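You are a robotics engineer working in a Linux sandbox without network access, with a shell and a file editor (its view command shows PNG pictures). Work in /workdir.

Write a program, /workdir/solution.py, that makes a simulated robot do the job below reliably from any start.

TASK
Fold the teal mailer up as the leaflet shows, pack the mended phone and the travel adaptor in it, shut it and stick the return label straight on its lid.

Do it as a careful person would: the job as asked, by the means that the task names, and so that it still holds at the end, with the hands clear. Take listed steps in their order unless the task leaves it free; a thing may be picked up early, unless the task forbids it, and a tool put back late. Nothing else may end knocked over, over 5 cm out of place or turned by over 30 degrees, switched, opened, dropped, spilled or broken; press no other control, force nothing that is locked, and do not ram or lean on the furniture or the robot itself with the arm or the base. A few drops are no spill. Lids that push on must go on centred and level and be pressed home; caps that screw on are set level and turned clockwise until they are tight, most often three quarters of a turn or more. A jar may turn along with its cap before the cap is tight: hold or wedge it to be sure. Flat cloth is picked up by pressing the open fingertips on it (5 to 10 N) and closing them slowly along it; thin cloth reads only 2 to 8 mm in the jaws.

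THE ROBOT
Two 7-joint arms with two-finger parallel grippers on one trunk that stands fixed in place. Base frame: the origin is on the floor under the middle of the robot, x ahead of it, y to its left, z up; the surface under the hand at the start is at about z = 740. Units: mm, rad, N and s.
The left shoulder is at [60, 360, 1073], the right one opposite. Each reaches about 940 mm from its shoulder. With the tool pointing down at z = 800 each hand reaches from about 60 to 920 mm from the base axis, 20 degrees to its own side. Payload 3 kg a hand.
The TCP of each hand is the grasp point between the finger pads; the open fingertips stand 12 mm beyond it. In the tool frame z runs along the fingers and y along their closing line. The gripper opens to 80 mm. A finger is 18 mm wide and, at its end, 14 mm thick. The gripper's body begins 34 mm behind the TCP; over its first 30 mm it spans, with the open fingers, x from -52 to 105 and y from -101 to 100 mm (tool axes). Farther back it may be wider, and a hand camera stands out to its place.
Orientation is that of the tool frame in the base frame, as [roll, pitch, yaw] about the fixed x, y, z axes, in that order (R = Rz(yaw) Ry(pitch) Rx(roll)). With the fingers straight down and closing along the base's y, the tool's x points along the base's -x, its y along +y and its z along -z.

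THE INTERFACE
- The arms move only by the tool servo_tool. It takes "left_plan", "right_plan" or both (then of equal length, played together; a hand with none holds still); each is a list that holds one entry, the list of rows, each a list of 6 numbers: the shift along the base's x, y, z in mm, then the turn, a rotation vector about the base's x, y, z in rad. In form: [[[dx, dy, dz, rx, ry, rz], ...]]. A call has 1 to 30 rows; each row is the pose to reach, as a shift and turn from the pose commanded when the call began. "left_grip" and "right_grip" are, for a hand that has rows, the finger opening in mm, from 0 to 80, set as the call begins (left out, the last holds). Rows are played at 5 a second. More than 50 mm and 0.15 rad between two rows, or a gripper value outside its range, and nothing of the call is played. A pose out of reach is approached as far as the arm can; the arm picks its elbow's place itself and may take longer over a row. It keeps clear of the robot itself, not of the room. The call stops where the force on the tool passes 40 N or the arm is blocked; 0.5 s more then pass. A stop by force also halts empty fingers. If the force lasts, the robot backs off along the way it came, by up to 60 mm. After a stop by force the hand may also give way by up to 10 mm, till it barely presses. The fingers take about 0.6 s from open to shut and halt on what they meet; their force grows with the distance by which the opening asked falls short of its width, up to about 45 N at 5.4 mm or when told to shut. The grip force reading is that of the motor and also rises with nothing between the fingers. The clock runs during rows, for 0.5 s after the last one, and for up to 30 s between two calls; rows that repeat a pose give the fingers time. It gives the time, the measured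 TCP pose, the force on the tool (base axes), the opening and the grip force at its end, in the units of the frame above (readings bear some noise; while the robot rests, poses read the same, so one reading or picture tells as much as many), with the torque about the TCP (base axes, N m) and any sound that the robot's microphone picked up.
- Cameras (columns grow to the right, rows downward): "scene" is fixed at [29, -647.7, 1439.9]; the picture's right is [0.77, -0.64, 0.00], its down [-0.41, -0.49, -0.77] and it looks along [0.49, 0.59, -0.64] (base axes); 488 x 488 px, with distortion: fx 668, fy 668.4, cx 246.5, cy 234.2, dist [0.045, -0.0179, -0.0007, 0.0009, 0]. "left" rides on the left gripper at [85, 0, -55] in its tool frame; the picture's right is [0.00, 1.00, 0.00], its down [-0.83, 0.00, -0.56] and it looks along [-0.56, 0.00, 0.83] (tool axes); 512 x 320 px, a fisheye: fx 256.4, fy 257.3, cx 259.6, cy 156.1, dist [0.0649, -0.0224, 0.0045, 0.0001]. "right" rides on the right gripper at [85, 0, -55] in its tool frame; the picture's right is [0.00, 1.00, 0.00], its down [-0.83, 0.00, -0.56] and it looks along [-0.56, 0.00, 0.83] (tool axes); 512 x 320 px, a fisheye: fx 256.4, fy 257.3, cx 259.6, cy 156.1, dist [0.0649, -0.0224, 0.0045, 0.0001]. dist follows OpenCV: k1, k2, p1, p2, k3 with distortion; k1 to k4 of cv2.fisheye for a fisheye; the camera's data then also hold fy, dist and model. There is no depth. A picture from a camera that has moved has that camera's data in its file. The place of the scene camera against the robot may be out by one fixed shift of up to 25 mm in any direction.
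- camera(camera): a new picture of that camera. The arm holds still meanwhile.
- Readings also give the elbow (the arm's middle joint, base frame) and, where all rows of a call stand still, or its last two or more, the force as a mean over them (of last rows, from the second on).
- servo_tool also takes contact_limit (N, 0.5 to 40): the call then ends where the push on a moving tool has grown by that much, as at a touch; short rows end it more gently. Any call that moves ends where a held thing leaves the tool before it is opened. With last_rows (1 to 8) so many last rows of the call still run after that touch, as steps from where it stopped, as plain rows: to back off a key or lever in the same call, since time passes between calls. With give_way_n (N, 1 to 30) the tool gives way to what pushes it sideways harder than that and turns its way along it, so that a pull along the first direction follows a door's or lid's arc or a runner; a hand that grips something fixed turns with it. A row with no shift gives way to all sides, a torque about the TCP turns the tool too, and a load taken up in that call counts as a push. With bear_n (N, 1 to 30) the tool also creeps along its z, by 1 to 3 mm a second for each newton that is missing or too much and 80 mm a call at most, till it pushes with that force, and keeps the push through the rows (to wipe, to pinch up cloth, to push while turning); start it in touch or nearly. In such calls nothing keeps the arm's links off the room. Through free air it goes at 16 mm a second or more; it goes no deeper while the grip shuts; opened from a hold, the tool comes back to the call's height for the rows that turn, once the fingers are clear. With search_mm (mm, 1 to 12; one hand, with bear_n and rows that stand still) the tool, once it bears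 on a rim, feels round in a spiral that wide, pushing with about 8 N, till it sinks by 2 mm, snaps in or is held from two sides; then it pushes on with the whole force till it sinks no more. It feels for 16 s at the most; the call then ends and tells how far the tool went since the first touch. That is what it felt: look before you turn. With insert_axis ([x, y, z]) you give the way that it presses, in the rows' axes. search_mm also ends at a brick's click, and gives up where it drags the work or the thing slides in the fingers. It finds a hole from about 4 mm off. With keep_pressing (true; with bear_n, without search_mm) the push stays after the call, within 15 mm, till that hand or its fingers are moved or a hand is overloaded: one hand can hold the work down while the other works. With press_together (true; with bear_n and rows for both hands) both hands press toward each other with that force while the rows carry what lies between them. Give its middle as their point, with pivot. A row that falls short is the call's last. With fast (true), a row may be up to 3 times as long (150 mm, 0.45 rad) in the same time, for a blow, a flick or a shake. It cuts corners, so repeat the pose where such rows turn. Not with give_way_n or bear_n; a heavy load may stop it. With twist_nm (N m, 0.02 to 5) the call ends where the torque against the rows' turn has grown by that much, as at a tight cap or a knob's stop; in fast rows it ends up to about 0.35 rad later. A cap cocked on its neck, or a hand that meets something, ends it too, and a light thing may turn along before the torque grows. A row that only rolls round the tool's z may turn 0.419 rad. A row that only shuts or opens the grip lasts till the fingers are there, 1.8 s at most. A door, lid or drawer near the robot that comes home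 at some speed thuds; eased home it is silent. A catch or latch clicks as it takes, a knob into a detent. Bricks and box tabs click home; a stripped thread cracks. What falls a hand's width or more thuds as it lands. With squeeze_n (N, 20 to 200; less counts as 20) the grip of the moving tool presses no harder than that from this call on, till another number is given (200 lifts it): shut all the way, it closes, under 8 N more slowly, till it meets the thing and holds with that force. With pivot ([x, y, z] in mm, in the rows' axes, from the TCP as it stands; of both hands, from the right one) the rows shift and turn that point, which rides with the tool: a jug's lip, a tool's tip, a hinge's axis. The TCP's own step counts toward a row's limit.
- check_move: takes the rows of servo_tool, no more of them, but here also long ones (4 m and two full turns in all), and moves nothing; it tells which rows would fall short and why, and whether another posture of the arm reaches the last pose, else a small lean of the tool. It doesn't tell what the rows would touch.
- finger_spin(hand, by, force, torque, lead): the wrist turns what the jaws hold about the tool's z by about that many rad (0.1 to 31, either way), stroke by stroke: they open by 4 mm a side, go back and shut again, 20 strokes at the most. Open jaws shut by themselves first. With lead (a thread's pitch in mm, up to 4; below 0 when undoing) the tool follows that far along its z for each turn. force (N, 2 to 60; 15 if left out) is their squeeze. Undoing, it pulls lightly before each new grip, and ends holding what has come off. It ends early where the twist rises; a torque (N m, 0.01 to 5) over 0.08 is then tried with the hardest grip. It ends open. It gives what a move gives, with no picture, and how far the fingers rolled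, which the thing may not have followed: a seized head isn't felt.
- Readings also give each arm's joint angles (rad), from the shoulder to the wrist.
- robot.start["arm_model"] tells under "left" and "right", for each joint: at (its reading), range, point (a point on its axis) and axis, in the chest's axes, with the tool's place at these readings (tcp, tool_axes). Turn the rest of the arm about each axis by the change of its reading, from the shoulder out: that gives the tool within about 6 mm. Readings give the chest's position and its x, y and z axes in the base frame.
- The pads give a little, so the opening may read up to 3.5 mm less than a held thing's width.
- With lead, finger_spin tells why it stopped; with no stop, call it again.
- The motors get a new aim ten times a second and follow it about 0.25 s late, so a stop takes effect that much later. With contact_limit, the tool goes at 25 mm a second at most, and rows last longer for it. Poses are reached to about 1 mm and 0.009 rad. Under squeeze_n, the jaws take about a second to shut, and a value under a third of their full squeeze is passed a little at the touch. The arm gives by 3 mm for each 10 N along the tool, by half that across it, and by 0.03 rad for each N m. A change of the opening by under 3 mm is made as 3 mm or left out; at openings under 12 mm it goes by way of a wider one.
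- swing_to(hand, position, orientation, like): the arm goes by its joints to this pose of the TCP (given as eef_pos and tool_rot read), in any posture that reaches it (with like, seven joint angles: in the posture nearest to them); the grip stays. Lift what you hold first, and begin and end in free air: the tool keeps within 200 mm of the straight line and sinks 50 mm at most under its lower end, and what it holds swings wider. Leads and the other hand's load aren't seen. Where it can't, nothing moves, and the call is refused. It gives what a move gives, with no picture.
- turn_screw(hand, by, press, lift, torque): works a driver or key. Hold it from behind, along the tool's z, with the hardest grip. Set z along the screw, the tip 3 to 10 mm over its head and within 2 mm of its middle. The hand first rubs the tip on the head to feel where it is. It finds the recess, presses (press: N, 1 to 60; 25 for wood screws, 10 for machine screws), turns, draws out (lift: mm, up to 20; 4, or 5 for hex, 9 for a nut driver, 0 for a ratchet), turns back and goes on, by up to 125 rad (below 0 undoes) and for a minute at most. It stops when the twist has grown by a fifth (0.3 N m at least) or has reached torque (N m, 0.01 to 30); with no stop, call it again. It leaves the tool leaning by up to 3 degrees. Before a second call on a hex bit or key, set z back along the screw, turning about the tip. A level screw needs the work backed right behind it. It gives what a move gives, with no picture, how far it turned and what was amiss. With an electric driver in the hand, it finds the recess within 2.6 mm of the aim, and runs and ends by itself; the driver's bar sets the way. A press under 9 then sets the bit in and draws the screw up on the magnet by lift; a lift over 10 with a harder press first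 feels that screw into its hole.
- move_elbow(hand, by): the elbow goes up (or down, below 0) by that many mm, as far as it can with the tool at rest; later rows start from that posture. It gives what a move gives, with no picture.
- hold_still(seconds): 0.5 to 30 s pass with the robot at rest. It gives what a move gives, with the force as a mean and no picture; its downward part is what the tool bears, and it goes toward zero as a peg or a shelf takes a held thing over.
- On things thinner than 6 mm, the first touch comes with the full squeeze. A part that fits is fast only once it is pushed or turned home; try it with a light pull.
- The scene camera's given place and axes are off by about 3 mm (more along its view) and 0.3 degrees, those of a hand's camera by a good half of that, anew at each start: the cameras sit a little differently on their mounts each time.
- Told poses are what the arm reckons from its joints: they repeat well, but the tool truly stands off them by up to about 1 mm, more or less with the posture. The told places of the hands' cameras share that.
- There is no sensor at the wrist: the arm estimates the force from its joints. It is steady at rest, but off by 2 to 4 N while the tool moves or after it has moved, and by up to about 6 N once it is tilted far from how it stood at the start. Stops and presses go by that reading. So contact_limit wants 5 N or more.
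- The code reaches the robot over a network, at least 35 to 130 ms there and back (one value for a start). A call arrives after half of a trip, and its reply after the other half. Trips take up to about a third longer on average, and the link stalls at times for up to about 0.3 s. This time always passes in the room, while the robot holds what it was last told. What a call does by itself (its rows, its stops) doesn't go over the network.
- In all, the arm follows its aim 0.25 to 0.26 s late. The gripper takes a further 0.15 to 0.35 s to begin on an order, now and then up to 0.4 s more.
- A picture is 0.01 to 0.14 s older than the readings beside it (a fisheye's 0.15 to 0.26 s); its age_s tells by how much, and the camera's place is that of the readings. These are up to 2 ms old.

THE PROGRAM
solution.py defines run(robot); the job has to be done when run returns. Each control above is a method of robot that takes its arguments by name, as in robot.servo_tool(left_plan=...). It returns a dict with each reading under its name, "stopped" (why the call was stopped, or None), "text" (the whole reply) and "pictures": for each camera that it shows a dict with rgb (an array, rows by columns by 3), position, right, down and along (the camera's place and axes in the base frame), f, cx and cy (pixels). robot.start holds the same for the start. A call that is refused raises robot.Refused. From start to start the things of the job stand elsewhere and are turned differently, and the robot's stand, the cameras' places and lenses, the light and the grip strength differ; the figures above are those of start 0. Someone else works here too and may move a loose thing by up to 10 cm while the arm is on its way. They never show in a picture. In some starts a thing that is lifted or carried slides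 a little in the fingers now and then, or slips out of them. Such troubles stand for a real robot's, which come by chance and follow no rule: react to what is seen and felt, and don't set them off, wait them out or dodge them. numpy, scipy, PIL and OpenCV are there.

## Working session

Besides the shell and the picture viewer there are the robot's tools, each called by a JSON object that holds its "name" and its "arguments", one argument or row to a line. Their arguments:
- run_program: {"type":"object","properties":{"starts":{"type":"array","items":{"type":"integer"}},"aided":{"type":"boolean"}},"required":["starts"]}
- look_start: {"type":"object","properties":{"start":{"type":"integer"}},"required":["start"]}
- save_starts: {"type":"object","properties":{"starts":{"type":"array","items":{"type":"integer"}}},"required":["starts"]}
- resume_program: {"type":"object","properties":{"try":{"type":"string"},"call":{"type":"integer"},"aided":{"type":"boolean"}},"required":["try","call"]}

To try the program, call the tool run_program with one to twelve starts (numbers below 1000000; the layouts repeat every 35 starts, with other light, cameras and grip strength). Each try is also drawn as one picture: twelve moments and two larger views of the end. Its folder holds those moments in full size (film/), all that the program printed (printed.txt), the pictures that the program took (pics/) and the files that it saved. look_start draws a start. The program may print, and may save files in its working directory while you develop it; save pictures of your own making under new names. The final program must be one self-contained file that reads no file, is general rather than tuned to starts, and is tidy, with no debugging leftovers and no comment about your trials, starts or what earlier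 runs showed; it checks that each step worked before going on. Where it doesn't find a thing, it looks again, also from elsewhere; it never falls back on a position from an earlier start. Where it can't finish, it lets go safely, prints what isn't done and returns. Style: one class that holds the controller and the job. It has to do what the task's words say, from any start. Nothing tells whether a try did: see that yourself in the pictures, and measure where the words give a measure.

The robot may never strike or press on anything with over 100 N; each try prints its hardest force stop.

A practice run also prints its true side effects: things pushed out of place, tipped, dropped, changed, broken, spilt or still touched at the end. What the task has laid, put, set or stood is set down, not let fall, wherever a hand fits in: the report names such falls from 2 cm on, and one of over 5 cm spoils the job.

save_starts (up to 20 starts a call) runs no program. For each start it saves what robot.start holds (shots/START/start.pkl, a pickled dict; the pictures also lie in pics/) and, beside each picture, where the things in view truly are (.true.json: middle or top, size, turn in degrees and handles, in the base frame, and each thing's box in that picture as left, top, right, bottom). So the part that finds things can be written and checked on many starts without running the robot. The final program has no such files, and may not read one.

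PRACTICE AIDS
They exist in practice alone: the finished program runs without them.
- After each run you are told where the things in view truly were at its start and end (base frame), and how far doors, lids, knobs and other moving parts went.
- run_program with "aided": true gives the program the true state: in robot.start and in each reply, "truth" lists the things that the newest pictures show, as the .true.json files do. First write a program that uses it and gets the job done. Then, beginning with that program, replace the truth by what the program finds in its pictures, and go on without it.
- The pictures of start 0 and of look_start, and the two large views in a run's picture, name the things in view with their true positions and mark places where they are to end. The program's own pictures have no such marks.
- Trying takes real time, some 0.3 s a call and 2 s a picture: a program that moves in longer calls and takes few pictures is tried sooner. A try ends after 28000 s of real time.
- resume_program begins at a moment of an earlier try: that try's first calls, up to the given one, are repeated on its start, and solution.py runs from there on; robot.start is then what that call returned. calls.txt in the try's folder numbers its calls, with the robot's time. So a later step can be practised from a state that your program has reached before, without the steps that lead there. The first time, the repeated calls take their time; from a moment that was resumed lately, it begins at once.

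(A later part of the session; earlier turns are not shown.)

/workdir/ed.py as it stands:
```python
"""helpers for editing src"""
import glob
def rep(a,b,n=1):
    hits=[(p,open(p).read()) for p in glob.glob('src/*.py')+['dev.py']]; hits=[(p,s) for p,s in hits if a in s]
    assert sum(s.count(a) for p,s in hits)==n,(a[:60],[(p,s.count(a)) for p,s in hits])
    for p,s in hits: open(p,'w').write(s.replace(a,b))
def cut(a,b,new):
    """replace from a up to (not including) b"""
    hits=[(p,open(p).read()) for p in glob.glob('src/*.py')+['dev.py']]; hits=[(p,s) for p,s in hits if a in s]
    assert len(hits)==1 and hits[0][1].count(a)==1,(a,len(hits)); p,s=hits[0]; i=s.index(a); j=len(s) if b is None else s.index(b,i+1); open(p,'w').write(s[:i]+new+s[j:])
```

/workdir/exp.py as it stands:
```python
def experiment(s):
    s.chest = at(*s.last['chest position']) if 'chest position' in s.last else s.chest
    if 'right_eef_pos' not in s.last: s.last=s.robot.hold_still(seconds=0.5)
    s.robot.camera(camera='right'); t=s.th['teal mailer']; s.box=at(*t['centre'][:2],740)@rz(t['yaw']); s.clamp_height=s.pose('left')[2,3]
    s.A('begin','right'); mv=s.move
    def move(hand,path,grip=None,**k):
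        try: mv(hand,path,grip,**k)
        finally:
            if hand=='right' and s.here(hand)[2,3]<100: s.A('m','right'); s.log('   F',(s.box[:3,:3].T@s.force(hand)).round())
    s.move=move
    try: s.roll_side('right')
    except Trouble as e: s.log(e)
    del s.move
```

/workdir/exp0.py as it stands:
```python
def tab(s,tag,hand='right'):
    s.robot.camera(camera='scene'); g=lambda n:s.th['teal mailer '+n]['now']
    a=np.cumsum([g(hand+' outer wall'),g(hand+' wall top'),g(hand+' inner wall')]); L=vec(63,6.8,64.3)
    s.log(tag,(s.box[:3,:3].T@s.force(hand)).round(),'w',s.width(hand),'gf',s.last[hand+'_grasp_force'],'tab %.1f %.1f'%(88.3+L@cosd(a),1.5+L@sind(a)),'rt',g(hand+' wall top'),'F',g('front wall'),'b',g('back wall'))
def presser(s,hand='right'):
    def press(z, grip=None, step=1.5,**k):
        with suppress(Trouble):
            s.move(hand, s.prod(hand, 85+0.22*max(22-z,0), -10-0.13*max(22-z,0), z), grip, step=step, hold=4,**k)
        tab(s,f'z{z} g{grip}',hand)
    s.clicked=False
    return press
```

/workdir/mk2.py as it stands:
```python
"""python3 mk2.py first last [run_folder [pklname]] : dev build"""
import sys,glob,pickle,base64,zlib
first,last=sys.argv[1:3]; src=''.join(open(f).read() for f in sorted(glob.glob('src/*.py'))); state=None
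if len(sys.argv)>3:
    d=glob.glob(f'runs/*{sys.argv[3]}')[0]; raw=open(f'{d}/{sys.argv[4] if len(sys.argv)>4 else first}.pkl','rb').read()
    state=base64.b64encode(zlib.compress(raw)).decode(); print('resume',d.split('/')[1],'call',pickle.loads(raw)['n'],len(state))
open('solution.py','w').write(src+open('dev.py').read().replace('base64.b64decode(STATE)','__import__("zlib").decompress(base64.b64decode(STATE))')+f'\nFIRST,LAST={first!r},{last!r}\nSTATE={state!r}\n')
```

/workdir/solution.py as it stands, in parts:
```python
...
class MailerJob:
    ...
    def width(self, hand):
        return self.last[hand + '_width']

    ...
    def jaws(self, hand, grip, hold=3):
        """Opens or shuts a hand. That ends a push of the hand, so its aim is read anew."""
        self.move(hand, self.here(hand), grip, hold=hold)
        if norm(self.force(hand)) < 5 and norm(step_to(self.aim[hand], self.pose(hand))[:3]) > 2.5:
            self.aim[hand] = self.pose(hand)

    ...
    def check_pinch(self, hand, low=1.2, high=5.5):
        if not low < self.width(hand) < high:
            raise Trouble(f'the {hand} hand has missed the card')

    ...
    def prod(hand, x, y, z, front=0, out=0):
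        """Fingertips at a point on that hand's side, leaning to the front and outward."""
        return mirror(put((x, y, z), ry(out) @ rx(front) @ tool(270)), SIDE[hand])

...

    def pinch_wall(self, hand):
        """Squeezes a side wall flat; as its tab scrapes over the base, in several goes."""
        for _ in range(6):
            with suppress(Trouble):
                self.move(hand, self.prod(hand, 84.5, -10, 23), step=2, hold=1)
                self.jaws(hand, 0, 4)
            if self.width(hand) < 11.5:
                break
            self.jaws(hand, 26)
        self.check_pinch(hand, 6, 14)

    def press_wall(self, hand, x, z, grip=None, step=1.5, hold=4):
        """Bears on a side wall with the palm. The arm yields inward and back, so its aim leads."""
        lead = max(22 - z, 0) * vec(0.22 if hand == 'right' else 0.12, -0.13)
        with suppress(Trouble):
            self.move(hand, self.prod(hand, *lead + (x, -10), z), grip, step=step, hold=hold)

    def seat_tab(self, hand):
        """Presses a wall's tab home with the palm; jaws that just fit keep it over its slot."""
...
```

```bash
cd /workdir && cp final_v2.py solution.py; grep -v "   F" runs/161_start7016/log.txt | cut -c1-200 | head -30
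```

```text
[372] begin F=91.1 b=90.5 lfe=82.3 lbe=83.6 (0.0 0.0 0.0) l[-72.7 -29.3  51.4] F20 w47 r[117.1  20.8 228.3] F1 w80
[378] m F=91.1 b=90.6 lfe=82.1 lbe=83.3 ro=43.5 (0.0 0.0 0.0) l[-72.9 -29.3  51.3] F20 w47 r[225.  -10.4  44.3] F2 w0
[382] m F=91.2 lfe=81.8 lbe=83.0 rfe=89.9 rbe=89.9 ro=90.4 rt=99.1 ri=34.7 (0.0 0.0 0.0) l[-72.9 -29.2  51.3] F20 w47 r[ 76.2 -10.3  39.2] F4 w40
[384] m F=91.2 b=90.7 lfe=81.8 lbe=83.0 rfe=89.8 rbe=89.8 ro=90.3 rt=99.0 ri=47.1 (0.0 0.0 0.0) l[-73.  -29.2  51.4] F26 w47 r[ 76.4 -10.2  27.6] F2 w40
[386] m F=91.2 b=90.7 lfe=81.8 lbe=82.9 rfe=89.9 rbe=89.9 ro=90.3 rt=98.5 ri=53.4 (0.0 0.0 0.0) l[-72.9 -29.1  51.3] F20 w47 r[ 76.6 -10.7  19.6] F17 w40
[388] m F=91.2 b=90.7 lfe=81.8 lbe=82.9 rfe=90.0 rbe=90.0 ro=90.4 rt=98.7 ri=53.1 (0.0 0.0 0.0) l[-72.9 -29.1  51.3] F20 w47 r[ 76.6 -10.6  19.5] F33 w40
[390] m F=91.2 b=90.8 lfe=81.8 lbe=82.9 rfe=89.7 rbe=89.7 ro=90.2 rt=97.9 ri=48.3 (-1.0 -0.1 0.0) l[-72.9 -29.1  51.3] F20 w47 r[ 75.7 -10.2  27.8] F2 w40
[392] m F=91.2 lfe=81.8 lbe=82.8 rfe=89.4 rbe=89.4 ro=89.1 rt=97.7 ri=63.3 (-1.0 -0.1 0.0) l[-72.8 -29.   51.3] F21 w47 r[ 80.3 -10.1  27.2] F8 w23
[394] m F=91.2 lfe=81.8 lbe=82.8 rfe=89.4 rbe=89.4 ro=89.1 rt=97.7 ri=63.5 (-1.0 -0.1 0.0) l[-72.7 -29.   51.3] F21 w47 r[ 80.8 -10.2  27.2] F13 w24
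[396] m F=91.2 lfe=80.6 lbe=81.5 rfe=89.4 rbe=89.4 ro=89.1 rt=91.1 ri=72.5 (-2.0 -0.1 0.0) l[-72.6 -28.9  51.4] F20 w46 r[ 81.7 -10.1  27.3] F10 w20
[398] m F=91.2 lfe=80.4 lbe=81.1 rfe=89.4 rbe=89.4 ro=88.6 rt=83.3 ri=76.3 (-2.0 -0.1 0.0) l[-72.9 -28.9  51.4] F20 w46 r[ 81.6 -10.2  28.1] F2 w27
[400] m F=91.2 lfe=80.3 lbe=81.0 rfe=89.4 rbe=89.4 ro=89.0 rt=86.2 ri=79.5 (-2.0 -0.1 0.0) l[-72.9 -28.9  51.4] F20 w46 r[84.9 -9.8 21. ] F8 w28
[402] m F=91.2 lfe=76.9 lbe=77.4 rfe=89.4 rbe=89.4 ro=89.0 rt=82.4 ri=85.2 (-5.0 -0.3 0.0) l[-72.4 -28.9  51.1] F21 w47 r[ 85.7 -10.   20.8] F8 w20
[404] m F=91.2 lfe=76.8 lbe=77.3 rfe=89.4 rbe=89.4 ro=89.0 rt=82.1 ri=82.4 (-5.0 -0.3 0.0) l[-72.4 -28.9  51.1] F22 w46 r[ 85.5 -10.3  21.2] F2 w26
[406] m F=91.2 lfe=76.8 lbe=77.3 rfe=89.4 rbe=89.4 ro=89.0 rt=82.2 ri=82.3 (-5.0 -0.3 0.0) l[-72.4 -28.9  51.1] F22 w46 r[ 85.6 -10.3  21.2] F2 w26
[408] m F=91.2 lfe=76.8 lbe=77.3 rfe=89.4 rbe=89.4 ro=89.0 rt=81.7 ri=86.2 (-5.0 -0.3 0.0) l[-72.4 -28.9  51.1] F21 w46 r[85.7 -9.7 20.9] F1 w19
[410] m F=91.2 lfe=76.7 lbe=77.2 rfe=89.4 rbe=89.4 ro=89.0 rt=81.9 ri=82.3 (-5.0 -0.3 0.0) l[-72.5 -28.9  51. ] F21 w46 r[ 85.6 -10.   20.9] F3 w27
[412] m F=91.2 lfe=76.7 lbe=77.1 rfe=89.4 rbe=89.4 ro=89.0 rt=82.1 ri=82.1 (-5.0 -0.3 0.0) l[-72.5 -28.9  51. ] F22 w46 r[ 85.6 -10.   20.9] F3 w27
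[414] m F=91.2 lfe=76.4 lbe=76.8 rfe=89.4 rbe=89.4 ro=89.0 rt=81.2 ri=86.8 (-5.0 -0.3 0.0) l[-72.6 -28.8  51. ] F21 w46 r[ 85.9 -10.3  21.3] F1 w19
[416] m F=91.2 lfe=76.3 lbe=76.7 rfe=89.4 rbe=89.4 ro=89.0 rt=81.4 ri=82.4 (-5.0 -0.3 0.0) l[-72.5 -28.8  51. ] F21 w46 r[85.5 -9.6 20.9] F2 w26
[418] m F=91.2 lfe=76.3 lbe=76.7 rfe=89.4 rbe=89.4 ro=89.0 rt=81.6 ri=82.3 (-5.0 -0.3 0.0) l[-72.5 -28.8  51. ] F21 w46 r[85.5 -9.6 20.9] F2 w26
[420] m F=91.2 lfe=76.2 lbe=76.6 rfe=89.4 rbe=89.4 ro=89.1 rt=80.7 ri=87.6 (-5.0 -0.3 0.0) l[-72.7 -28.8  51. ] F21 w46 r[86.  -9.7 21.5] F2 w19
[422] m F=91.2 lfe=76.1 lbe=76.5 rfe=89.4 rbe=89.4 ro=89.0 rt=81.0 ri=83.3 (-5.0 -0.3 0.0) l[-72.7 -29.   51. ] F21 w46 r[ 85.8 -10.1  21.2] F2 w26
[424] m F=91.2 lfe=76.1 lbe=76.5 rfe=89.4 rbe=89.4 ro=89.0 rt=81.2 ri=83.2 (-5.0 -0.3 0.0) l[-72.6 -29.   51. ] F21 w46 r[ 85.9 -10.1  21.1] F2 w26
[426] m F=91.2 lfe=76.1 lbe=76.4 rfe=89.4 rbe=89.4 ro=89.1 rt=80.7 ri=87.6 (-5.0 -0.3 0.0) l[-72.8 -29.   51. ] F21 w46 r[86.  -9.8 21.4] F2 w19
[428] m F=91.2 lfe=76.0 lbe=76.4 rfe=89.4 rbe=89.4 ro=89.0 rt=80.9 ri=83.5 (-5.0 -0.3 0.0) l[-72.8 -29.   51. ] F21 w46 r[ 85.8 -10.1  21.1] F3 w26
[428] the right hand has missed the card
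```

```bash
cd /workdir && cat > /tmp/e.py <<'E'
exec(open('ed.py').read())
cut('''    def pinch_wall(self, hand):''','''    def press_wall''','''    def pinch_wall(self, hand):
        """Squeezes a side wall flat; as its tab scrapes over the base, in several goes.

        Where the tab sticks, the shut jaws lean outward, so that the inner pad lifts it.
        """
        for lean in (0, 0, 6, 9, 9, 12, 12, 12):
            with suppress(Trouble):
                self.move(hand, self.prod(hand, 84.5, -10, 23), step=2, hold=1)
                self.jaws(hand, 0, 4)
                if self.width(hand) < 11.5:
                    break
                if lean:
                    self.move(hand, self.prod(hand, 84.5 + lean / 5, -10, 24, 0, lean),
                              turn_step=2, hold=4)
            self.jaws(hand, 26)
        self.check_pinch(hand, 6, 14)

''')
E
python3 /tmp/e.py; grep -n "def put" -A6 src/a_head.py; python3 mk2.py experiment experiment 158_start4217 roll_right && cat exp0.py exp.py >> solution.py
```

```text
100:def put(point, attitude, spot=(0, 0, 12)):
101-    """The tool pose that brings a spot of the hand (the fingertips) to a point."""
102-    return at(*point[:3]) @ attitude @ at(*-vec(*spot))
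103-
104-
105-def mirror(pose, side):
106-    """A tool pose at the mailer's right, or its mirror image at the left."""
resume 158_start4217 call 370 198820
```

```bash
cd /workdir && cat > /tmp/e.py <<'E'
exec(open('ed.py').read())
rep("(0, 0, 6, 9, 9, 12, 12, 12)","(0, 0, 6, 9, 9, 12, 12, 0)")
rep('''self.prod(hand, 84.5 + lean / 5, -10, 24, 0, lean),
                              turn_step=2, hold=4)''','''self.prod(hand, 84.5, -10, 24, 0, lean), turn_step=2, hold=4)''')
E
python3 /tmp/e.py; python3 mk2.py experiment experiment 158_start4217 roll_right && cat exp0.py exp.py | sed "s/    del s.move/    del s.move; s.ease_clamp(); s.seat_tab('right'); s.A('seated','right')/" >> solution.py
```

```text
resume 158_start4217 call 370 198820
```

{"name": "resume_program", "arguments": {
  "try": "160_start7016",
  "call": 298,
  "aided": true
}}

```text
start 7016: the program ran to its end; ended at 590 s after 85 calls; force stops 1, the hardest at 48 N; side effects: ret box front is still touched; ret box left front ear is still touched; picture: runs/162_start7016/film.png
truly, at the start (base frame, mm): teal mailer middle [552.0, 136.0, 741.0], turned -78.0 degrees; mended phone middle [670.0, 473.0, 748.0], turned 72.0 degrees; teal mailer inside top [556.0, 137.0, 743.0], turned -78.0 degrees; travel adaptor middle [674.0, 359.0, 751.0], turned -48.0 degrees; return label middle [719.0, -178.0, 815.0], turned -65.0 degrees; teal mailer right back ear middle [654.0, 47.0, 741.0], turned to 0.0 degrees (shut 90.0, open 0.0); label feeder middle [765.0, -156.0, 777.0], turned -65.0 degrees; teal mailer right inner wall middle [590.0, -49.0, 741.0], turned to -0.0 degrees (shut 90.0, open 0.0); teal mailer right wall top middle [584.0, -16.0, 741.0], turned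 to -0.0 degrees (shut 90.0, open 0.0); teal mailer right lid wing middle [733.0, 72.0, 741.0], turned to 0.0 degrees (shut 90.0, open 0.0); teal mailer right outer wall middle [576.0, 19.0, 741.0], turned to -0.0 degrees (shut 90.0, open 0.0); teal mailer back wall middle [633.0, 153.0, 741.0], turned to -0.0 degrees (shut 90.0, open 0.0); teal mailer lid middle [713.0, 170.0, 741.0], turned to -0.0 degrees (shut 90.0, open 0.0); teal mailer right front ear middle [494.0, 14.0, 741.0], turned to -0.0 degrees (shut 90.0, open 0.0); teal mailer tuck flap middle [789.0, 186.0, 741.0], turned to -0.0 degrees (shut 90.0, open 0.0); teal mailer left front ear middle [450.0, 225.0, 741.0], turned to -0.0 degrees (shut 90.0, open 0.0)
truly, at the end (base frame, mm): teal mailer middle [537.0, 175.0, 741.0], turned -92.0 degrees; mended phone middle [741.0, 471.0, 748.0], turned 90.0 degrees; teal mailer inside top [541.0, 175.0, 743.0], turned -92.0 degrees; travel adaptor middle [791.0, 577.0, 751.0], turned 180.0 degrees; return label middle [719.0, -178.0, 815.0], turned -65.0 degrees; teal mailer left front ear middle [511.0, 265.0, 772.0], turned to 78.4 degrees (shut 90.0, open 0.0); teal mailer right wall top middle [534.0, 90.0, 805.0], turned to 89.9 degrees (shut 90.0, open 0.0); teal mailer left back ear middle [570.0, 262.0, 772.0], turned to 81.1 degrees (shut 90.0, open 0.0); teal mailer right inner wall middle [534.0, 94.0, 774.0], turned to 89.5 degrees (shut 90.0, open 0.0); teal mailer left outer wall middle [542.0, 295.0, 742.0], turned to 0.4 degrees (shut 90.0, open 0.0); teal mailer right outer wall middle [534.0, 86.0, 773.0], turned to 89.5 degrees (shut 90.0, open 0.0); teal mailer right lid wing middle [589.0, 73.0, 854.0], turned to -1.3 degrees (shut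 90.0, open 0.0); teal mailer right front ear middle [505.0, 91.0, 772.0], turned to 89.4 degrees (shut 90.0, open 0.0); teal mailer right back ear middle [564.0, 89.0, 772.0], turned to 89.4 degrees (shut 90.0, open 0.0); teal mailer front wall middle [485.0, 177.0, 773.0], turned to 89.4 degrees (shut 90.0, open 0.0); teal mailer left wall top middle [543.0, 330.0, 742.0], turned to -0.0 degrees (shut 90.0, open 0.0)
truly, parts that move: teal mailer right back ear turns from 90 (shut) to 0 (open) degrees: 0 at the start, 0 to 90 on the way, 89.4 at the end; teal mailer right inner wall turns from 90 (shut) to 0 (open) degrees: -0 at the start, -0 to 113.3 on the way, 89.5 at the end; teal mailer right wall top turns from 90 (shut) to 0 (open) degrees: -0 at the start, -0 to 92.8 on the way, 89.9 at the end; teal mailer right lid wing turns from 90 (shut) to 0 (open) degrees: 0 at the start, -1.4 to 0 on the way, -1.3 at the end; teal mailer right outer wall turns from 90 (shut) to 0 (open) degrees: -0 at the start, -0 to 90.4 on the way, 89.5 at the end; teal mailer back wall turns from 90 (shut) to 0 (open) degrees: -0 at the start, -0 to 91.3 on the way, 81.7 at the end; teal mailer lid turns from 90 (shut) to 0 (open) degrees: -0 at the start, -1.1 to -0 on the way, -1.1 at the end; teal mailer right front ear turns from 90 (shut) to 0 (open) degrees: -0 at the start, -0 to 90 on the way, 89.4 at the end
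The mailer is folded, packed, shut and labelled.
```

```bash
cd /workdir && cp final_v2.py solution.py; grep -v "   F" runs/162_start7016/log.txt | sed -E 's/ (lfe|lbe|rfe|rbe|F|b)=[0-9.]+//g; s/ l\[[^]]*\]//' | cut -c1-150 | sed -n 8,40p
```

```text
[392] m ro=89.0 rt=89.6 ri=74.5 (-1.0 -0.1 0.0) F21 w47 r[ 81.4 -10.3  27.5] F6 w22
[394] m ro=89.0 rt=89.6 ri=74.5 (-1.0 -0.1 0.0) F21 w47 r[ 81.4 -10.1  26. ] F9 w23
[396] m ro=90.0 rt=78.0 ri=90.4 (-2.0 -0.1 0.0) F20 w46 r[ 83.  -10.   26.2] F7 w17
[398] m ro=90.1 rt=73.2 ri=90.5 (-2.0 -0.1 0.0) F21 w46 r[83.  -9.5 26.1] F1 w26
[400] m ro=89.8 rt=78.9 ri=89.1 (-2.0 -0.1 0.0) F20 w46 r[ 85.1 -10.6  21.3] F4 w26
[402] m ro=89.2 rt=77.3 ri=92.9 (-4.0 -0.2 0.0) F20 w46 r[ 85.1 -10.9  21.4] F4 w17
[404] m ro=89.2 rt=77.2 ri=92.9 (-4.0 -0.2 0.0) F20 w46 r[ 85.  -10.8  21.5] F6 w26
[406] m ro=89.2 rt=77.5 ri=92.5 (-4.0 -0.2 0.0) F20 w46 r[ 85.  -10.8  21.5] F6 w26
[408] m ro=89.2 rt=76.6 ri=94.0 (-4.0 -0.2 0.0) F20 w46 r[ 85.4 -10.9  21.5] F5 w17
[410] m ro=90.0 rt=69.2 ri=110.8 (-3.0 -0.2 0.0) F21 w46 r[ 87.3 -10.5  22.2] F6 w10
[412] m ro=89.1 rt=68.9 ri=98.9 (-3.0 -0.2 0.0) F21 w46 r[ 87.5 -10.9  22.5] F2 w26
[414] m ro=89.1 rt=72.6 ri=89.9 (-3.0 -0.2 0.0) F21 w46 r[82.6 -9.3 21.9] F3 w26
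[416] m ro=89.5 rt=72.2 ri=101.4 (-1.9 -1.1 0.0) F22 w46 r[85.2 -9.6 22. ] F7 w14
[418] m ro=90.1 rt=67.8 ri=112.1 (-0.9 -1.1 0.0) F20 w46 r[84.7 -9.6 22.7] F4 w12
[420] m ro=88.8 rt=66.8 ri=96.9 (-0.9 -1.1 0.0) F20 w46 r[ 82.4 -10.   22.7] F2 w26
[422] m ro=88.9 rt=73.9 ri=90.9 (-1.9 -1.1 0.0) F20 w46 r[ 82.3 -10.   22.1] F1 w26
[424] m ro=89.4 rt=72.3 ri=101.1 (-0.9 -1.1 0.0) F20 w46 r[ 83.9 -10.3  22. ] F4 w14
[426] m ro=90.1 rt=67.3 ri=112.6 (-0.9 -1.1 0.0) F20 w46 r[83.8 -9.8 22.7] F2 w12
[428] m ro=88.9 rt=66.9 ri=97.9 (-0.9 -1.1 0.0) F20 w46 r[82.7 -9.3 23.1] F2 w26
[430] m ro=89.1 rt=73.6 ri=92.0 (-0.9 -1.1 0.0) F20 w46 r[82.2 -9.6 21.7] F1 w26
[432] m ro=89.5 rt=72.1 ri=101.6 (-0.9 -1.1 0.0) F20 w46 r[83.3 -9.8 22. ] F3 w14
[434] m ro=90.1 rt=66.6 ri=113.3 (0.1 -1.0 0.0) F20 w46 r[82.4 -9.7 22.9] F4 w13
[436] m ro=89.0 rt=66.5 ri=99.2 (0.1 -1.0 0.0) F20 w46 r[82.4 -9.6 22.4] F2 w26
[438] m ro=89.2 rt=69.0 ri=99.9 (0.1 -1.0 0.0) F20 w46 r[ 84.5 -10.1  23.3] F2 w26
[440] m ro=90.0 rt=68.8 ri=111.2 (0.1 -1.0 0.0) F20 w46 r[ 84.7 -10.   22.7] F1 w9
[449] # ['stopped in row 3 (right hand): the force on the tool passed its limit at 48 N (the readings are from after the stop); the commanded pose is 
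[451] # ['heard: click']
[455] seated ro=89.5 rt=89.9 ri=89.5 (-1.0 -1.0 -1.0) F4 w46 r[ 84.9 -11.   91.4] F4 w30
```

```bash
cd /workdir && cmp solution.py final_v2.py && echo same && wc -l solution.py && grep -n "def pinch_wall" -A48 src/e_job.py && cat exp0.py exp.py && cat mkfinal.sh
```

```text
same
1956 solution.py
330:    def pinch_wall(self, hand):
331-        """Squeezes a side wall flat; as its tab scrapes over the base, in several goes.
332-
333-        Where the tab sticks, the shut jaws lean outward, so that the inner pad lifts it.
334-        """
335-        for lean in (0, 0, 6, 9, 9, 12, 12, 0):
336-            with suppress(Trouble):
337-                self.move(hand, self.prod(hand, 84.5, -10, 23), step=2, hold=1)
338-                self.jaws(hand, 0, 4)
339-                if self.width(hand) < 11.5:
340-                    break
341-                if lean:
342-                    self.move(hand, self.prod(hand, 84.5, -10, 24, 0, lean), turn_step=2, hold=4)
343-            self.jaws(hand, 26)
344-        self.check_pinch(hand, 6, 14)
345-
346-    def press_wall(self, hand, x, z, grip=None, step=1.5, hold=4):
347-        """Bears on a side wall with the palm. The arm yields inward and back, so its aim leads."""
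348-        lead = max(22 - z, 0) * vec(0.22 if hand == 'right' else 0.12, -0.13)
349-        with suppress(Trouble):
350-            self.move(hand, self.prod(hand, *lead + (x, -10), z), grip, step=step, hold=hold)
351-
352-    def seat_tab(self, hand):
353-        """Presses a wall's tab home with the palm; jaws that just fit keep it over its slot."""
354-        press = partial(self.press_wall, hand, 85)
355-        snug, opening = self.width(hand) + 1, 8.5
356-        for step in (9, 11, 12, 13, 14, 14):
357-            press(23, 14)
358-            press(13)
359-            if not self.clicked:
360-                press(21.5, step=3)
361-                press(21.5, opening)
362-                press(11)
363-                if self.width(hand) > snug:
364-                    opening -= 0.7
365-                elif self.last[hand + '_grasp_force'] > 12:
366-                    opening += 0.5
367-            if not self.clicked:
368-                press(-6, step=step)
369-                press(12)
370-            press(23, 16, 3)
371-            if self.clicked:
372-                press(13)
373-                press(23, step=3)
374-                self.lift(hand, 69, 30)
375-                self.folds.update({f'{hand} {name}': 90 for name in
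376-                                   ('outer', 'top', 'inner', 'front ear', 'back ear')}, back=90)
377-                return
378-            self.pinch_wall(hand)
def tab(s,tag,hand='right'):
    s.robot.camera(camera='scene'); g=lambda n:s.th['teal mailer '+n]['now']
    a=np.cumsum([g(hand+' outer wall'),g(hand+' wall top'),g(hand+' inner wall')]); L=vec(63,6.8,64.3)
    s.log(tag,(s.box[:3,:3].T@s.force(hand)).round(),'w',s.width(hand),'gf',s.last[hand+'_grasp_force'],'tab %.1f %.1f'%(88.3+L@cosd(a),1.5+L@sind(a)),'rt',g(hand+' wall top'),'F',g('front wall'),'b',g('back wall'))
def presser(s,hand='right'):
    def press(z, grip=None, step=1.5,**k):
        with suppress(Trouble):
            s.move(hand, s.prod(hand, 85+0.22*max(22-z,0), -10-0.13*max(22-z,0), z), grip, step=step, hold=4,**k)
        tab(s,f'z{z} g{grip}',hand)
    s.clicked=False
    return press
def experiment(s):
    s.chest = at(*s.last['chest position']) if 'chest position' in s.last else s.chest
    if 'right_eef_pos' not in s.last: s.last=s.robot.hold_still(seconds=0.5)
    s.robot.camera(camera='right'); t=s.th['teal mailer']; s.box=at(*t['centre'][:2],740)@rz(t['yaw']); s.clamp_height=s.pose('left')[2,3]
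    s.A('begin','right'); mv=s.move
    def move(hand,path,grip=None,**k):
        try: mv(hand,path,grip,**k)
        finally:
            if hand=='right' and s.here(hand)[2,3]<100: s.A('m','right'); s.log('   F',(s.box[:3,:3].T@s.force(hand)).round())
    s.move=move
    try: s.roll_side('right')
    except Trouble as e: s.log(e)
    del s.move
cat src/*.py | sed "s/robot.start.get('arm_model')/robot.start['arm_model']/" > solution.py
```

```bash
cd /workdir && grep -n "def pinch_wall" -A42 final_v2.py
```

```text
1460:    def pinch_wall(self, hand):
1461-        """Squeezes a side wall flat; as its tab scrapes over the base, in several goes."""
1462-        for _ in range(6):
1463-            with suppress(Trouble):
1464-                self.move(hand, self.prod(hand, 84.5, -10, 23), step=2, hold=1)
1465-                self.jaws(hand, 0, 4)
1466-            if self.width(hand) < 11.5:
1467-                break
1468-            self.jaws(hand, 26)
1469-        self.check_pinch(hand, 6, 14)
1470-
1471-    def press_wall(self, hand, x, z, grip=None, step=1.5, hold=4):
1472-        """Bears on a side wall with the palm. The arm yields inward and back, so its aim leads."""
1473-        lead = max(22 - z, 0) * vec(0.22 if hand == 'right' else 0.12, -0.13)
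1474-        with suppress(Trouble):
1475-            self.move(hand, self.prod(hand, *lead + (x, -10), z), grip, step=step, hold=hold)
1476-
1477-    def seat_tab(self, hand):
1478-        """Presses a wall's tab home with the palm; jaws that just fit keep it over its slot."""
1479-        press = partial(self.press_wall, hand, 85)
1480-        snug, opening = self.width(hand) + 1, 8.5
1481-        for step in (9, 11, 12, 13, 14, 14):
1482-            press(23, 14)
1483-            press(13)
1484-            if not self.clicked:
1485-                press(21.5, step=3)
1486-                press(21.5, opening)
1487-                press(11)
1488-                if self.width(hand) > snug:
1489-                    opening -= 0.7
1490-                elif self.last[hand + '_grasp_force'] > 12:
1491-                    opening += 0.5
1492-            if not self.clicked:
1493-                press(-6, step=step)
1494-                press(12)
1495-            press(23, 16, 3)
1496-            if self.clicked:
1497-                press(13)
1498-                press(23, step=3)
1499-                self.lift(hand, 69, 30)
1500-                self.folds.update({f'{hand} {name}': 90 for name in
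1501-                                   ('outer', 'top', 'inner', 'front ear', 'back ear')}, back=90)
1502-                return
```

```bash
cd /workdir && python3 - <<'E'
exec(open('ed.py').read())
rep("""        for lean in (0, 0, 6, 9, 9, 12, 12, 0):
            with suppress(Trouble):
                self.move(hand, self.prod(hand, 84.5, -10, 23), step=2, hold=1)
                self.jaws(hand, 0, 4)
                if self.width(hand) < 11.5:
                    break
                if lean:
                    self.move(hand, self.prod(hand, 84.5, -10, 24, 0, lean), turn_step=2, hold=4)
            self.jaws(hand, 26)
""","""        upright = self.prod(hand, 84.5, -10, 23)
        for lean in (0, 0, 6, 6, 9, 9, 12, 0):
            with suppress(Trouble):
                self.move(hand, upright, step=2, hold=1)
                self.jaws(hand, 0, 4)
                if lean and self.width(hand) >= 11.5:
                    self.move(hand, self.prod(hand, 84.5, -10, 24, 0, lean), turn_step=2, hold=4)
                    self.move(hand, upright, turn_step=2, hold=4)
            if self.width(hand) < 11.5:
                break
            self.jaws(hand, 26)
""")
E
grep -n "def prod" -A14 src/e_job.py; grep -n "def check_pinch" -A10 src/*.py; python3 mk2.py experiment experiment 158_start4217 roll_right && cat exp0.py exp.py >> solution.py
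```

```text
116:    def prod(hand, x, y, z, front=0, out=0):
117-        """Fingertips at a point on that hand's side, leaning to the front and outward."""
118-        return mirror(put((x, y, z), ry(out) @ rx(front) @ tool(270)), SIDE[hand])
119-
120-    # ---------------------------------------------------------------- folding
121-
122-    def crease_front(self):
123-        """Takes the front wall where it reaches over the edge and creases it."""
124-        hand = 'right'
125-
126-        def grip(angle):
127-            return self.on_front(-50, angle, 47, 180)
128-
129-        def under(out, z):
130-            return put((50, -114 - out, 1.5 + z), at(*-grip(50)[:3, 3]) @ grip(50), (0, 22, -10))
src/e_job.py:20:    def check_pinch(self, hand, low=1.2, high=5.5):
src/e_job.py-21-        if not low < self.width(hand) < high:
src/e_job.py-22-            raise Trouble(f'the {hand} hand has missed the card')
src/e_job.py-23-
src/e_job.py-24-    def pin(self, hand, pose, force):
src/e_job.py-25-        """Presses the card onto the table with shut fingertips."""
src/e_job.py-26-        self.reach(hand, [at(z=9) @ pose], 0)
src/e_job.py-27-        free = self.force(hand)[2]
src/e_job.py-28-        self.move(hand, at(z=-1.5) @ pose, step=3)
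src/e_job.py-29-        deeper = np.clip((force - self.force(hand)[2] + free) / 3, 0, 5)
src/e_job.py-30-        self.move(hand, at(z=-1.5 - deeper) @ pose, step=1.5)
resume 158_start4217 call 370 198820
```

{"name": "resume_program", "arguments": {
  "try": "160_start7016",
  "call": 298,
  "aided": true
}}

```text
start 7016: the program ran to its end; ended at 533 s after 42 calls; force stops 0; side effects: ret box front is still touched; ret box left front ear is still touched; ret box left back ear is still touched; ret box right side is still touched; ret box right inner is still touched; ret box right roll is still touched; picture: runs/163_start7016/film.png
truly, at the start (base frame, mm): teal mailer middle [552.0, 136.0, 741.0], turned -78.0 degrees; mended phone middle [670.0, 473.0, 748.0], turned 72.0 degrees; teal mailer inside top [556.0, 137.0, 743.0], turned -78.0 degrees; travel adaptor middle [674.0, 359.0, 751.0], turned -48.0 degrees; return label middle [719.0, -178.0, 815.0], turned -65.0 degrees; teal mailer right back ear middle [654.0, 47.0, 741.0], turned to 0.0 degrees (shut 90.0, open 0.0); label feeder middle [765.0, -156.0, 777.0], turned -65.0 degrees; teal mailer right inner wall middle [590.0, -49.0, 741.0], turned to -0.0 degrees (shut 90.0, open 0.0); teal mailer right wall top middle [584.0, -16.0, 741.0], turned to -0.0 degrees (shut 90.0, open 0.0); teal mailer right lid wing middle [733.0, 72.0, 741.0], turned to 0.0 degrees (shut 90.0, open 0.0); teal mailer right outer wall middle [576.0, 19.0, 741.0], turned to -0.0 degrees (shut 90.0, open 0.0); teal mailer back wall middle [633.0, 153.0, 741.0], turned to -0.0 degrees (shut 90.0, open 0.0); teal mailer lid middle [713.0, 170.0, 741.0], turned to -0.0 degrees (shut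 90.0, open 0.0); teal mailer right front ear middle [494.0, 14.0, 741.0], turned to -0.0 degrees (shut 90.0, open 0.0); teal mailer tuck flap middle [789.0, 186.0, 741.0], turned to -0.0 degrees (shut 90.0, open 0.0); teal mailer left front ear middle [450.0, 225.0, 741.0], turned to -0.0 degrees (shut 90.0, open 0.0)
truly, at the end (base frame, mm): teal mailer middle [536.0, 174.0, 741.0], turned -93.0 degrees; mended phone middle [741.0, 471.0, 748.0], turned 90.0 degrees; teal mailer inside top [540.0, 173.0, 743.0], turned -93.0 degrees; travel adaptor middle [791.0, 577.0, 751.0], turned 180.0 degrees; return label middle [719.0, -178.0, 815.0], turned -65.0 degrees; teal mailer right outer wall middle [532.0, 86.0, 773.0], turned to 90.0 degrees (shut 90.0, open 0.0); teal mailer right inner wall middle [532.0, 92.0, 776.0], turned to 110.3 degrees (shut 90.0, open 0.0); teal mailer right front ear middle [504.0, 90.0, 771.0], turned to 89.5 degrees (shut 90.0, open 0.0); teal mailer left front ear middle [512.0, 264.0, 771.0], turned to 78.8 degrees (shut 90.0, open 0.0); teal mailer right wall top middle [532.0, 89.0, 806.0], turned to 69.8 degrees (shut 90.0, open 0.0); teal mailer right back ear middle [560.0, 87.0, 771.0], turned to 89.5 degrees (shut 90.0, open 0.0); teal mailer left back ear middle [569.0, 261.0, 771.0], turned to 79.5 degrees (shut 90.0, open 0.0); teal mailer left outer wall middle [542.0, 294.0, 742.0], turned to 0.6 degrees (shut 90.0, open 0.0); teal mailer left wall top middle [544.0, 328.0, 742.0], turned to -0.0 degrees (shut 90.0, open 0.0); teal mailer front wall middle [485.0, 176.0, 773.0], turned to 91.3 degrees (shut 90.0, open 0.0); teal mailer left lid wing middle [591.0, 271.0, 854.0], turned to -0.5 degrees (shut 90.0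, open 0.0)
truly, parts that move: teal mailer right back ear turns from 90 (shut) to 0 (open) degrees: 0 at the start, 0 to 90 on the way, 89.5 at the end; teal mailer right inner wall turns from 90 (shut) to 0 (open) degrees: -0 at the start, -0 to 110.9 on the way, 110.3 at the end; teal mailer right wall top turns from 90 (shut) to 0 (open) degrees: -0 at the start, -0 to 93 on the way, 69.8 at the end; teal mailer right lid wing turns from 90 (shut) to 0 (open) degrees: 0 at the start, -1.4 to 0 on the way, -1.4 at the end; teal mailer right outer wall turns from 90 (shut) to 0 (open) degrees: -0 at the start, -0 to 90.4 on the way, 90 at the end; teal mailer back wall turns from 90 (shut) to 0 (open) degrees: -0 at the start, -0 to 90.8 on the way, 90.8 at the end; teal mailer lid turns from 90 (shut) to 0 (open) degrees: -0 at the start, -1.1 to -0 on the way, -1.1 at the end; teal mailer right front ear turns from 90 (shut) to 0 (open) degrees: -0 at the start, -0 to 89.9 on the way, 89.5 at the end
The mailer is folded, packed, shut and labelled.
```

```bash
cd /workdir && cut -c1-200 runs/163_start7016/printed.txt | tail -50; cp final_v2.py solution.py
```

```text
The mailer is folded, packed, shut and labelled.
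```

```bash
cd /workdir && ls runs/163_start7016/ && cut -c1-220 runs/163_start7016/log.txt | tail -70
```

```text
calls.pkl
calls.txt
end.pkl
film
film.png
log.txt
pics
printed.txt
solution.py
[372] begin F=91.1 b=90.5 lfe=82.3 lbe=83.6 (0.0 0.0 0.0) l[-72.7 -29.3  51.4] F20 w47 r[117.   20.7 228.3] F1 w80
[378] m F=91.5 b=90.5 lfe=82.0 lbe=83.4 ro=43.5 (0.0 0.0 0.0) l[-72.9 -29.   51.1] F21 w47 r[225.3 -10.   45.3] F2 w0
[378]    F [-1. -1. -1.]
[382] m F=91.3 lfe=81.8 lbe=82.9 rfe=89.3 rbe=89.2 ro=86.3 rt=72.0 ri=65.1 (0.0 0.0 0.0) l[-73. -29.  51.] F20 w47 r[76.8 -9.7 38.9] F3 w40
[382]    F [-3.  0.  1.]
[384] m F=91.3 b=90.7 lfe=81.8 lbe=82.9 rfe=89.3 rbe=89.3 ro=87.5 rt=76.4 ri=70.2 (0.0 0.0 0.0) l[-73.  -29.1  51.1] F21 w47 r[76.1 -9.5 28.8] F2 w40
[384]    F [-1.  1.  1.]
[386] m F=91.3 b=90.7 lfe=81.7 lbe=82.8 rfe=89.4 rbe=89.3 ro=88.0 rt=78.8 ri=73.2 (0.0 0.0 0.0) l[-73.  -29.1  51.1] F20 w47 r[76.6 -9.5 21.3] F19 w40
[386]    F [ 1. -0. 19.]
[388] m F=91.2 b=90.7 lfe=81.7 lbe=82.8 rfe=89.4 rbe=89.4 ro=88.8 rt=93.0 ri=58.2 (-1.0 -0.1 0.0) l[-73.  -29.2  51.1] F20 w47 r[75.6 -9.6 19.8] F31 w40
[388]    F [-4.  3. 31.]
[390] m F=91.2 b=90.8 lfe=81.7 lbe=82.8 rfe=89.4 rbe=89.3 ro=88.2 rt=86.7 ri=60.4 (-1.0 -0.1 0.0) l[-73.  -29.2  51.1] F21 w47 r[76.2 -9.4 28.2] F3 w40
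[390]    F [-2.  0. -2.]
[392] m F=91.2 lfe=81.7 lbe=82.8 rfe=89.4 rbe=89.4 ro=89.1 rt=92.1 ri=71.0 (-1.0 -0.1 0.0) l[-72.9 -29.2  51.1] F21 w47 r[80.9 -9.4 27.3] F7 w23
[392]    F [-7.  0. -1.]
[394] m F=91.2 lfe=81.7 lbe=82.7 rfe=89.4 rbe=89.4 ro=89.1 rt=92.0 ri=71.2 (-1.0 -0.1 0.0) l[-72.9 -29.2  51.1] F21 w47 r[81.4 -9.4 27. ] F11 w23
[394]    F [-9.  1.  6.]
[396] m F=91.2 lfe=80.0 lbe=80.8 rfe=89.4 rbe=89.4 ro=89.3 rt=83.8 ri=82.6 (-2.0 -0.1 0.0) l[-72.8 -29.1  51.2] F20 w46 r[82.9 -9.6 27.2] F8 w18
[396]    F [-5.  0.  7.]
[398] m F=91.3 lfe=79.6 lbe=80.4 rfe=89.4 rbe=89.4 ro=88.6 rt=74.9 ri=87.2 (-2.0 -0.1 0.0) l[-73.2 -29.   51.1] F21 w46 r[83.1 -9.9 28.2] F3 w26
[398]    F [-3.  0.  0.]
[400] m F=91.3 lfe=79.5 lbe=80.3 rfe=89.4 rbe=89.4 ro=89.0 rt=75.2 ri=91.9 (-2.0 -0.1 0.0) l[-73.2 -29.   51.1] F20 w46 r[85.  -9.4 21.6] F8 w26
[400]    F [-0. -1.  8.]
[402] m F=91.2 lfe=78.9 lbe=79.7 rfe=89.4 rbe=89.4 ro=89.3 rt=74.4 ri=97.6 (-3.0 -0.2 0.0) l[-73.2 -29.   51.3] F20 w46 r[84.9 -9.3 21.7] F9 w16
[402]    F [-1. -0.  8.]
[404] m F=91.2 lfe=78.9 lbe=79.7 rfe=89.4 rbe=89.4 ro=89.3 rt=74.2 ri=92.0 (-3.0 -0.2 0.0) l[-73.2 -29.   51.3] F21 w46 r[84.7 -9.6 22. ] F3 w26
[404]    F [-2.  2. -1.]
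[406] m F=91.2 lfe=78.9 lbe=79.7 rfe=89.4 rbe=89.4 ro=89.3 rt=74.5 ri=92.1 (-3.0 -0.2 0.0) l[-73.2 -29.   51.3] F21 w46 r[84.9 -9.5 21.9] F3 w26
[406]    F [-1.  2. -1.]
[408] m F=91.2 lfe=78.7 lbe=79.5 rfe=89.4 rbe=89.4 ro=89.3 rt=74.1 ri=98.0 (-3.0 -0.2 0.0) l[-73.2 -28.9  51.2] F21 w46 r[85.  -9.  21.8] F3 w16
[408]    F [ 1.  3. -1.]
[410] m F=91.3 lfe=78.8 lbe=79.5 rfe=89.5 rbe=89.5 ro=90.0 rt=69.2 ri=110.9 (-2.0 -0.1 0.0) l[-73.4 -28.7  51.2] F20 w46 r[86.5 -9.1 21.9] F5 w10
[410]    F [2. 1. 5.]
[412] m F=91.3 lfe=78.8 lbe=79.5 rfe=89.5 rbe=89.5 ro=90.0 rt=69.8 ri=110.3 (-2.0 -0.1 0.0) l[-73.5 -28.7  51.2] F20 w46 r[87.4 -9.  22. ] F10 w9
[412]    F [ 6. -2.  8.]
```

```bash
cd /workdir && sh mkfinal.sh && awk 'length>100' solution.py; python3 -c "import solution" && cp solution.py final_v3.py && diff final_v2.py final_v3.py; grep -n "truth\|open(\|pickle\|imwrite" solution.py | head
```

```text
1461,1462c1461,1466
<         """Squeezes a side wall flat; as its tab scrapes over the base, in several goes."""
<         for _ in range(6):
---
>         """Squeezes a side wall flat; as its tab scrapes over the base, in several goes.
> 
>         Where the tab sticks, the shut jaws lean outward, so that the inner pad lifts it.
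>         """
>         upright = self.prod(hand, 84.5, -10, 23)
>         for lean in (0, 0, 6, 6, 9, 9, 12, 0):
1464c1468
<                 self.move(hand, self.prod(hand, 84.5, -10, 23), step=2, hold=1)
---
>                 self.move(hand, upright, step=2, hold=1)
1465a1470,1472
>                 if lean and self.width(hand) >= 11.5:
>                     self.move(hand, self.prod(hand, 84.5, -10, 24, 0, lean), turn_step=2, hold=4)
>                     self.move(hand, upright, turn_step=2, hold=4)
```

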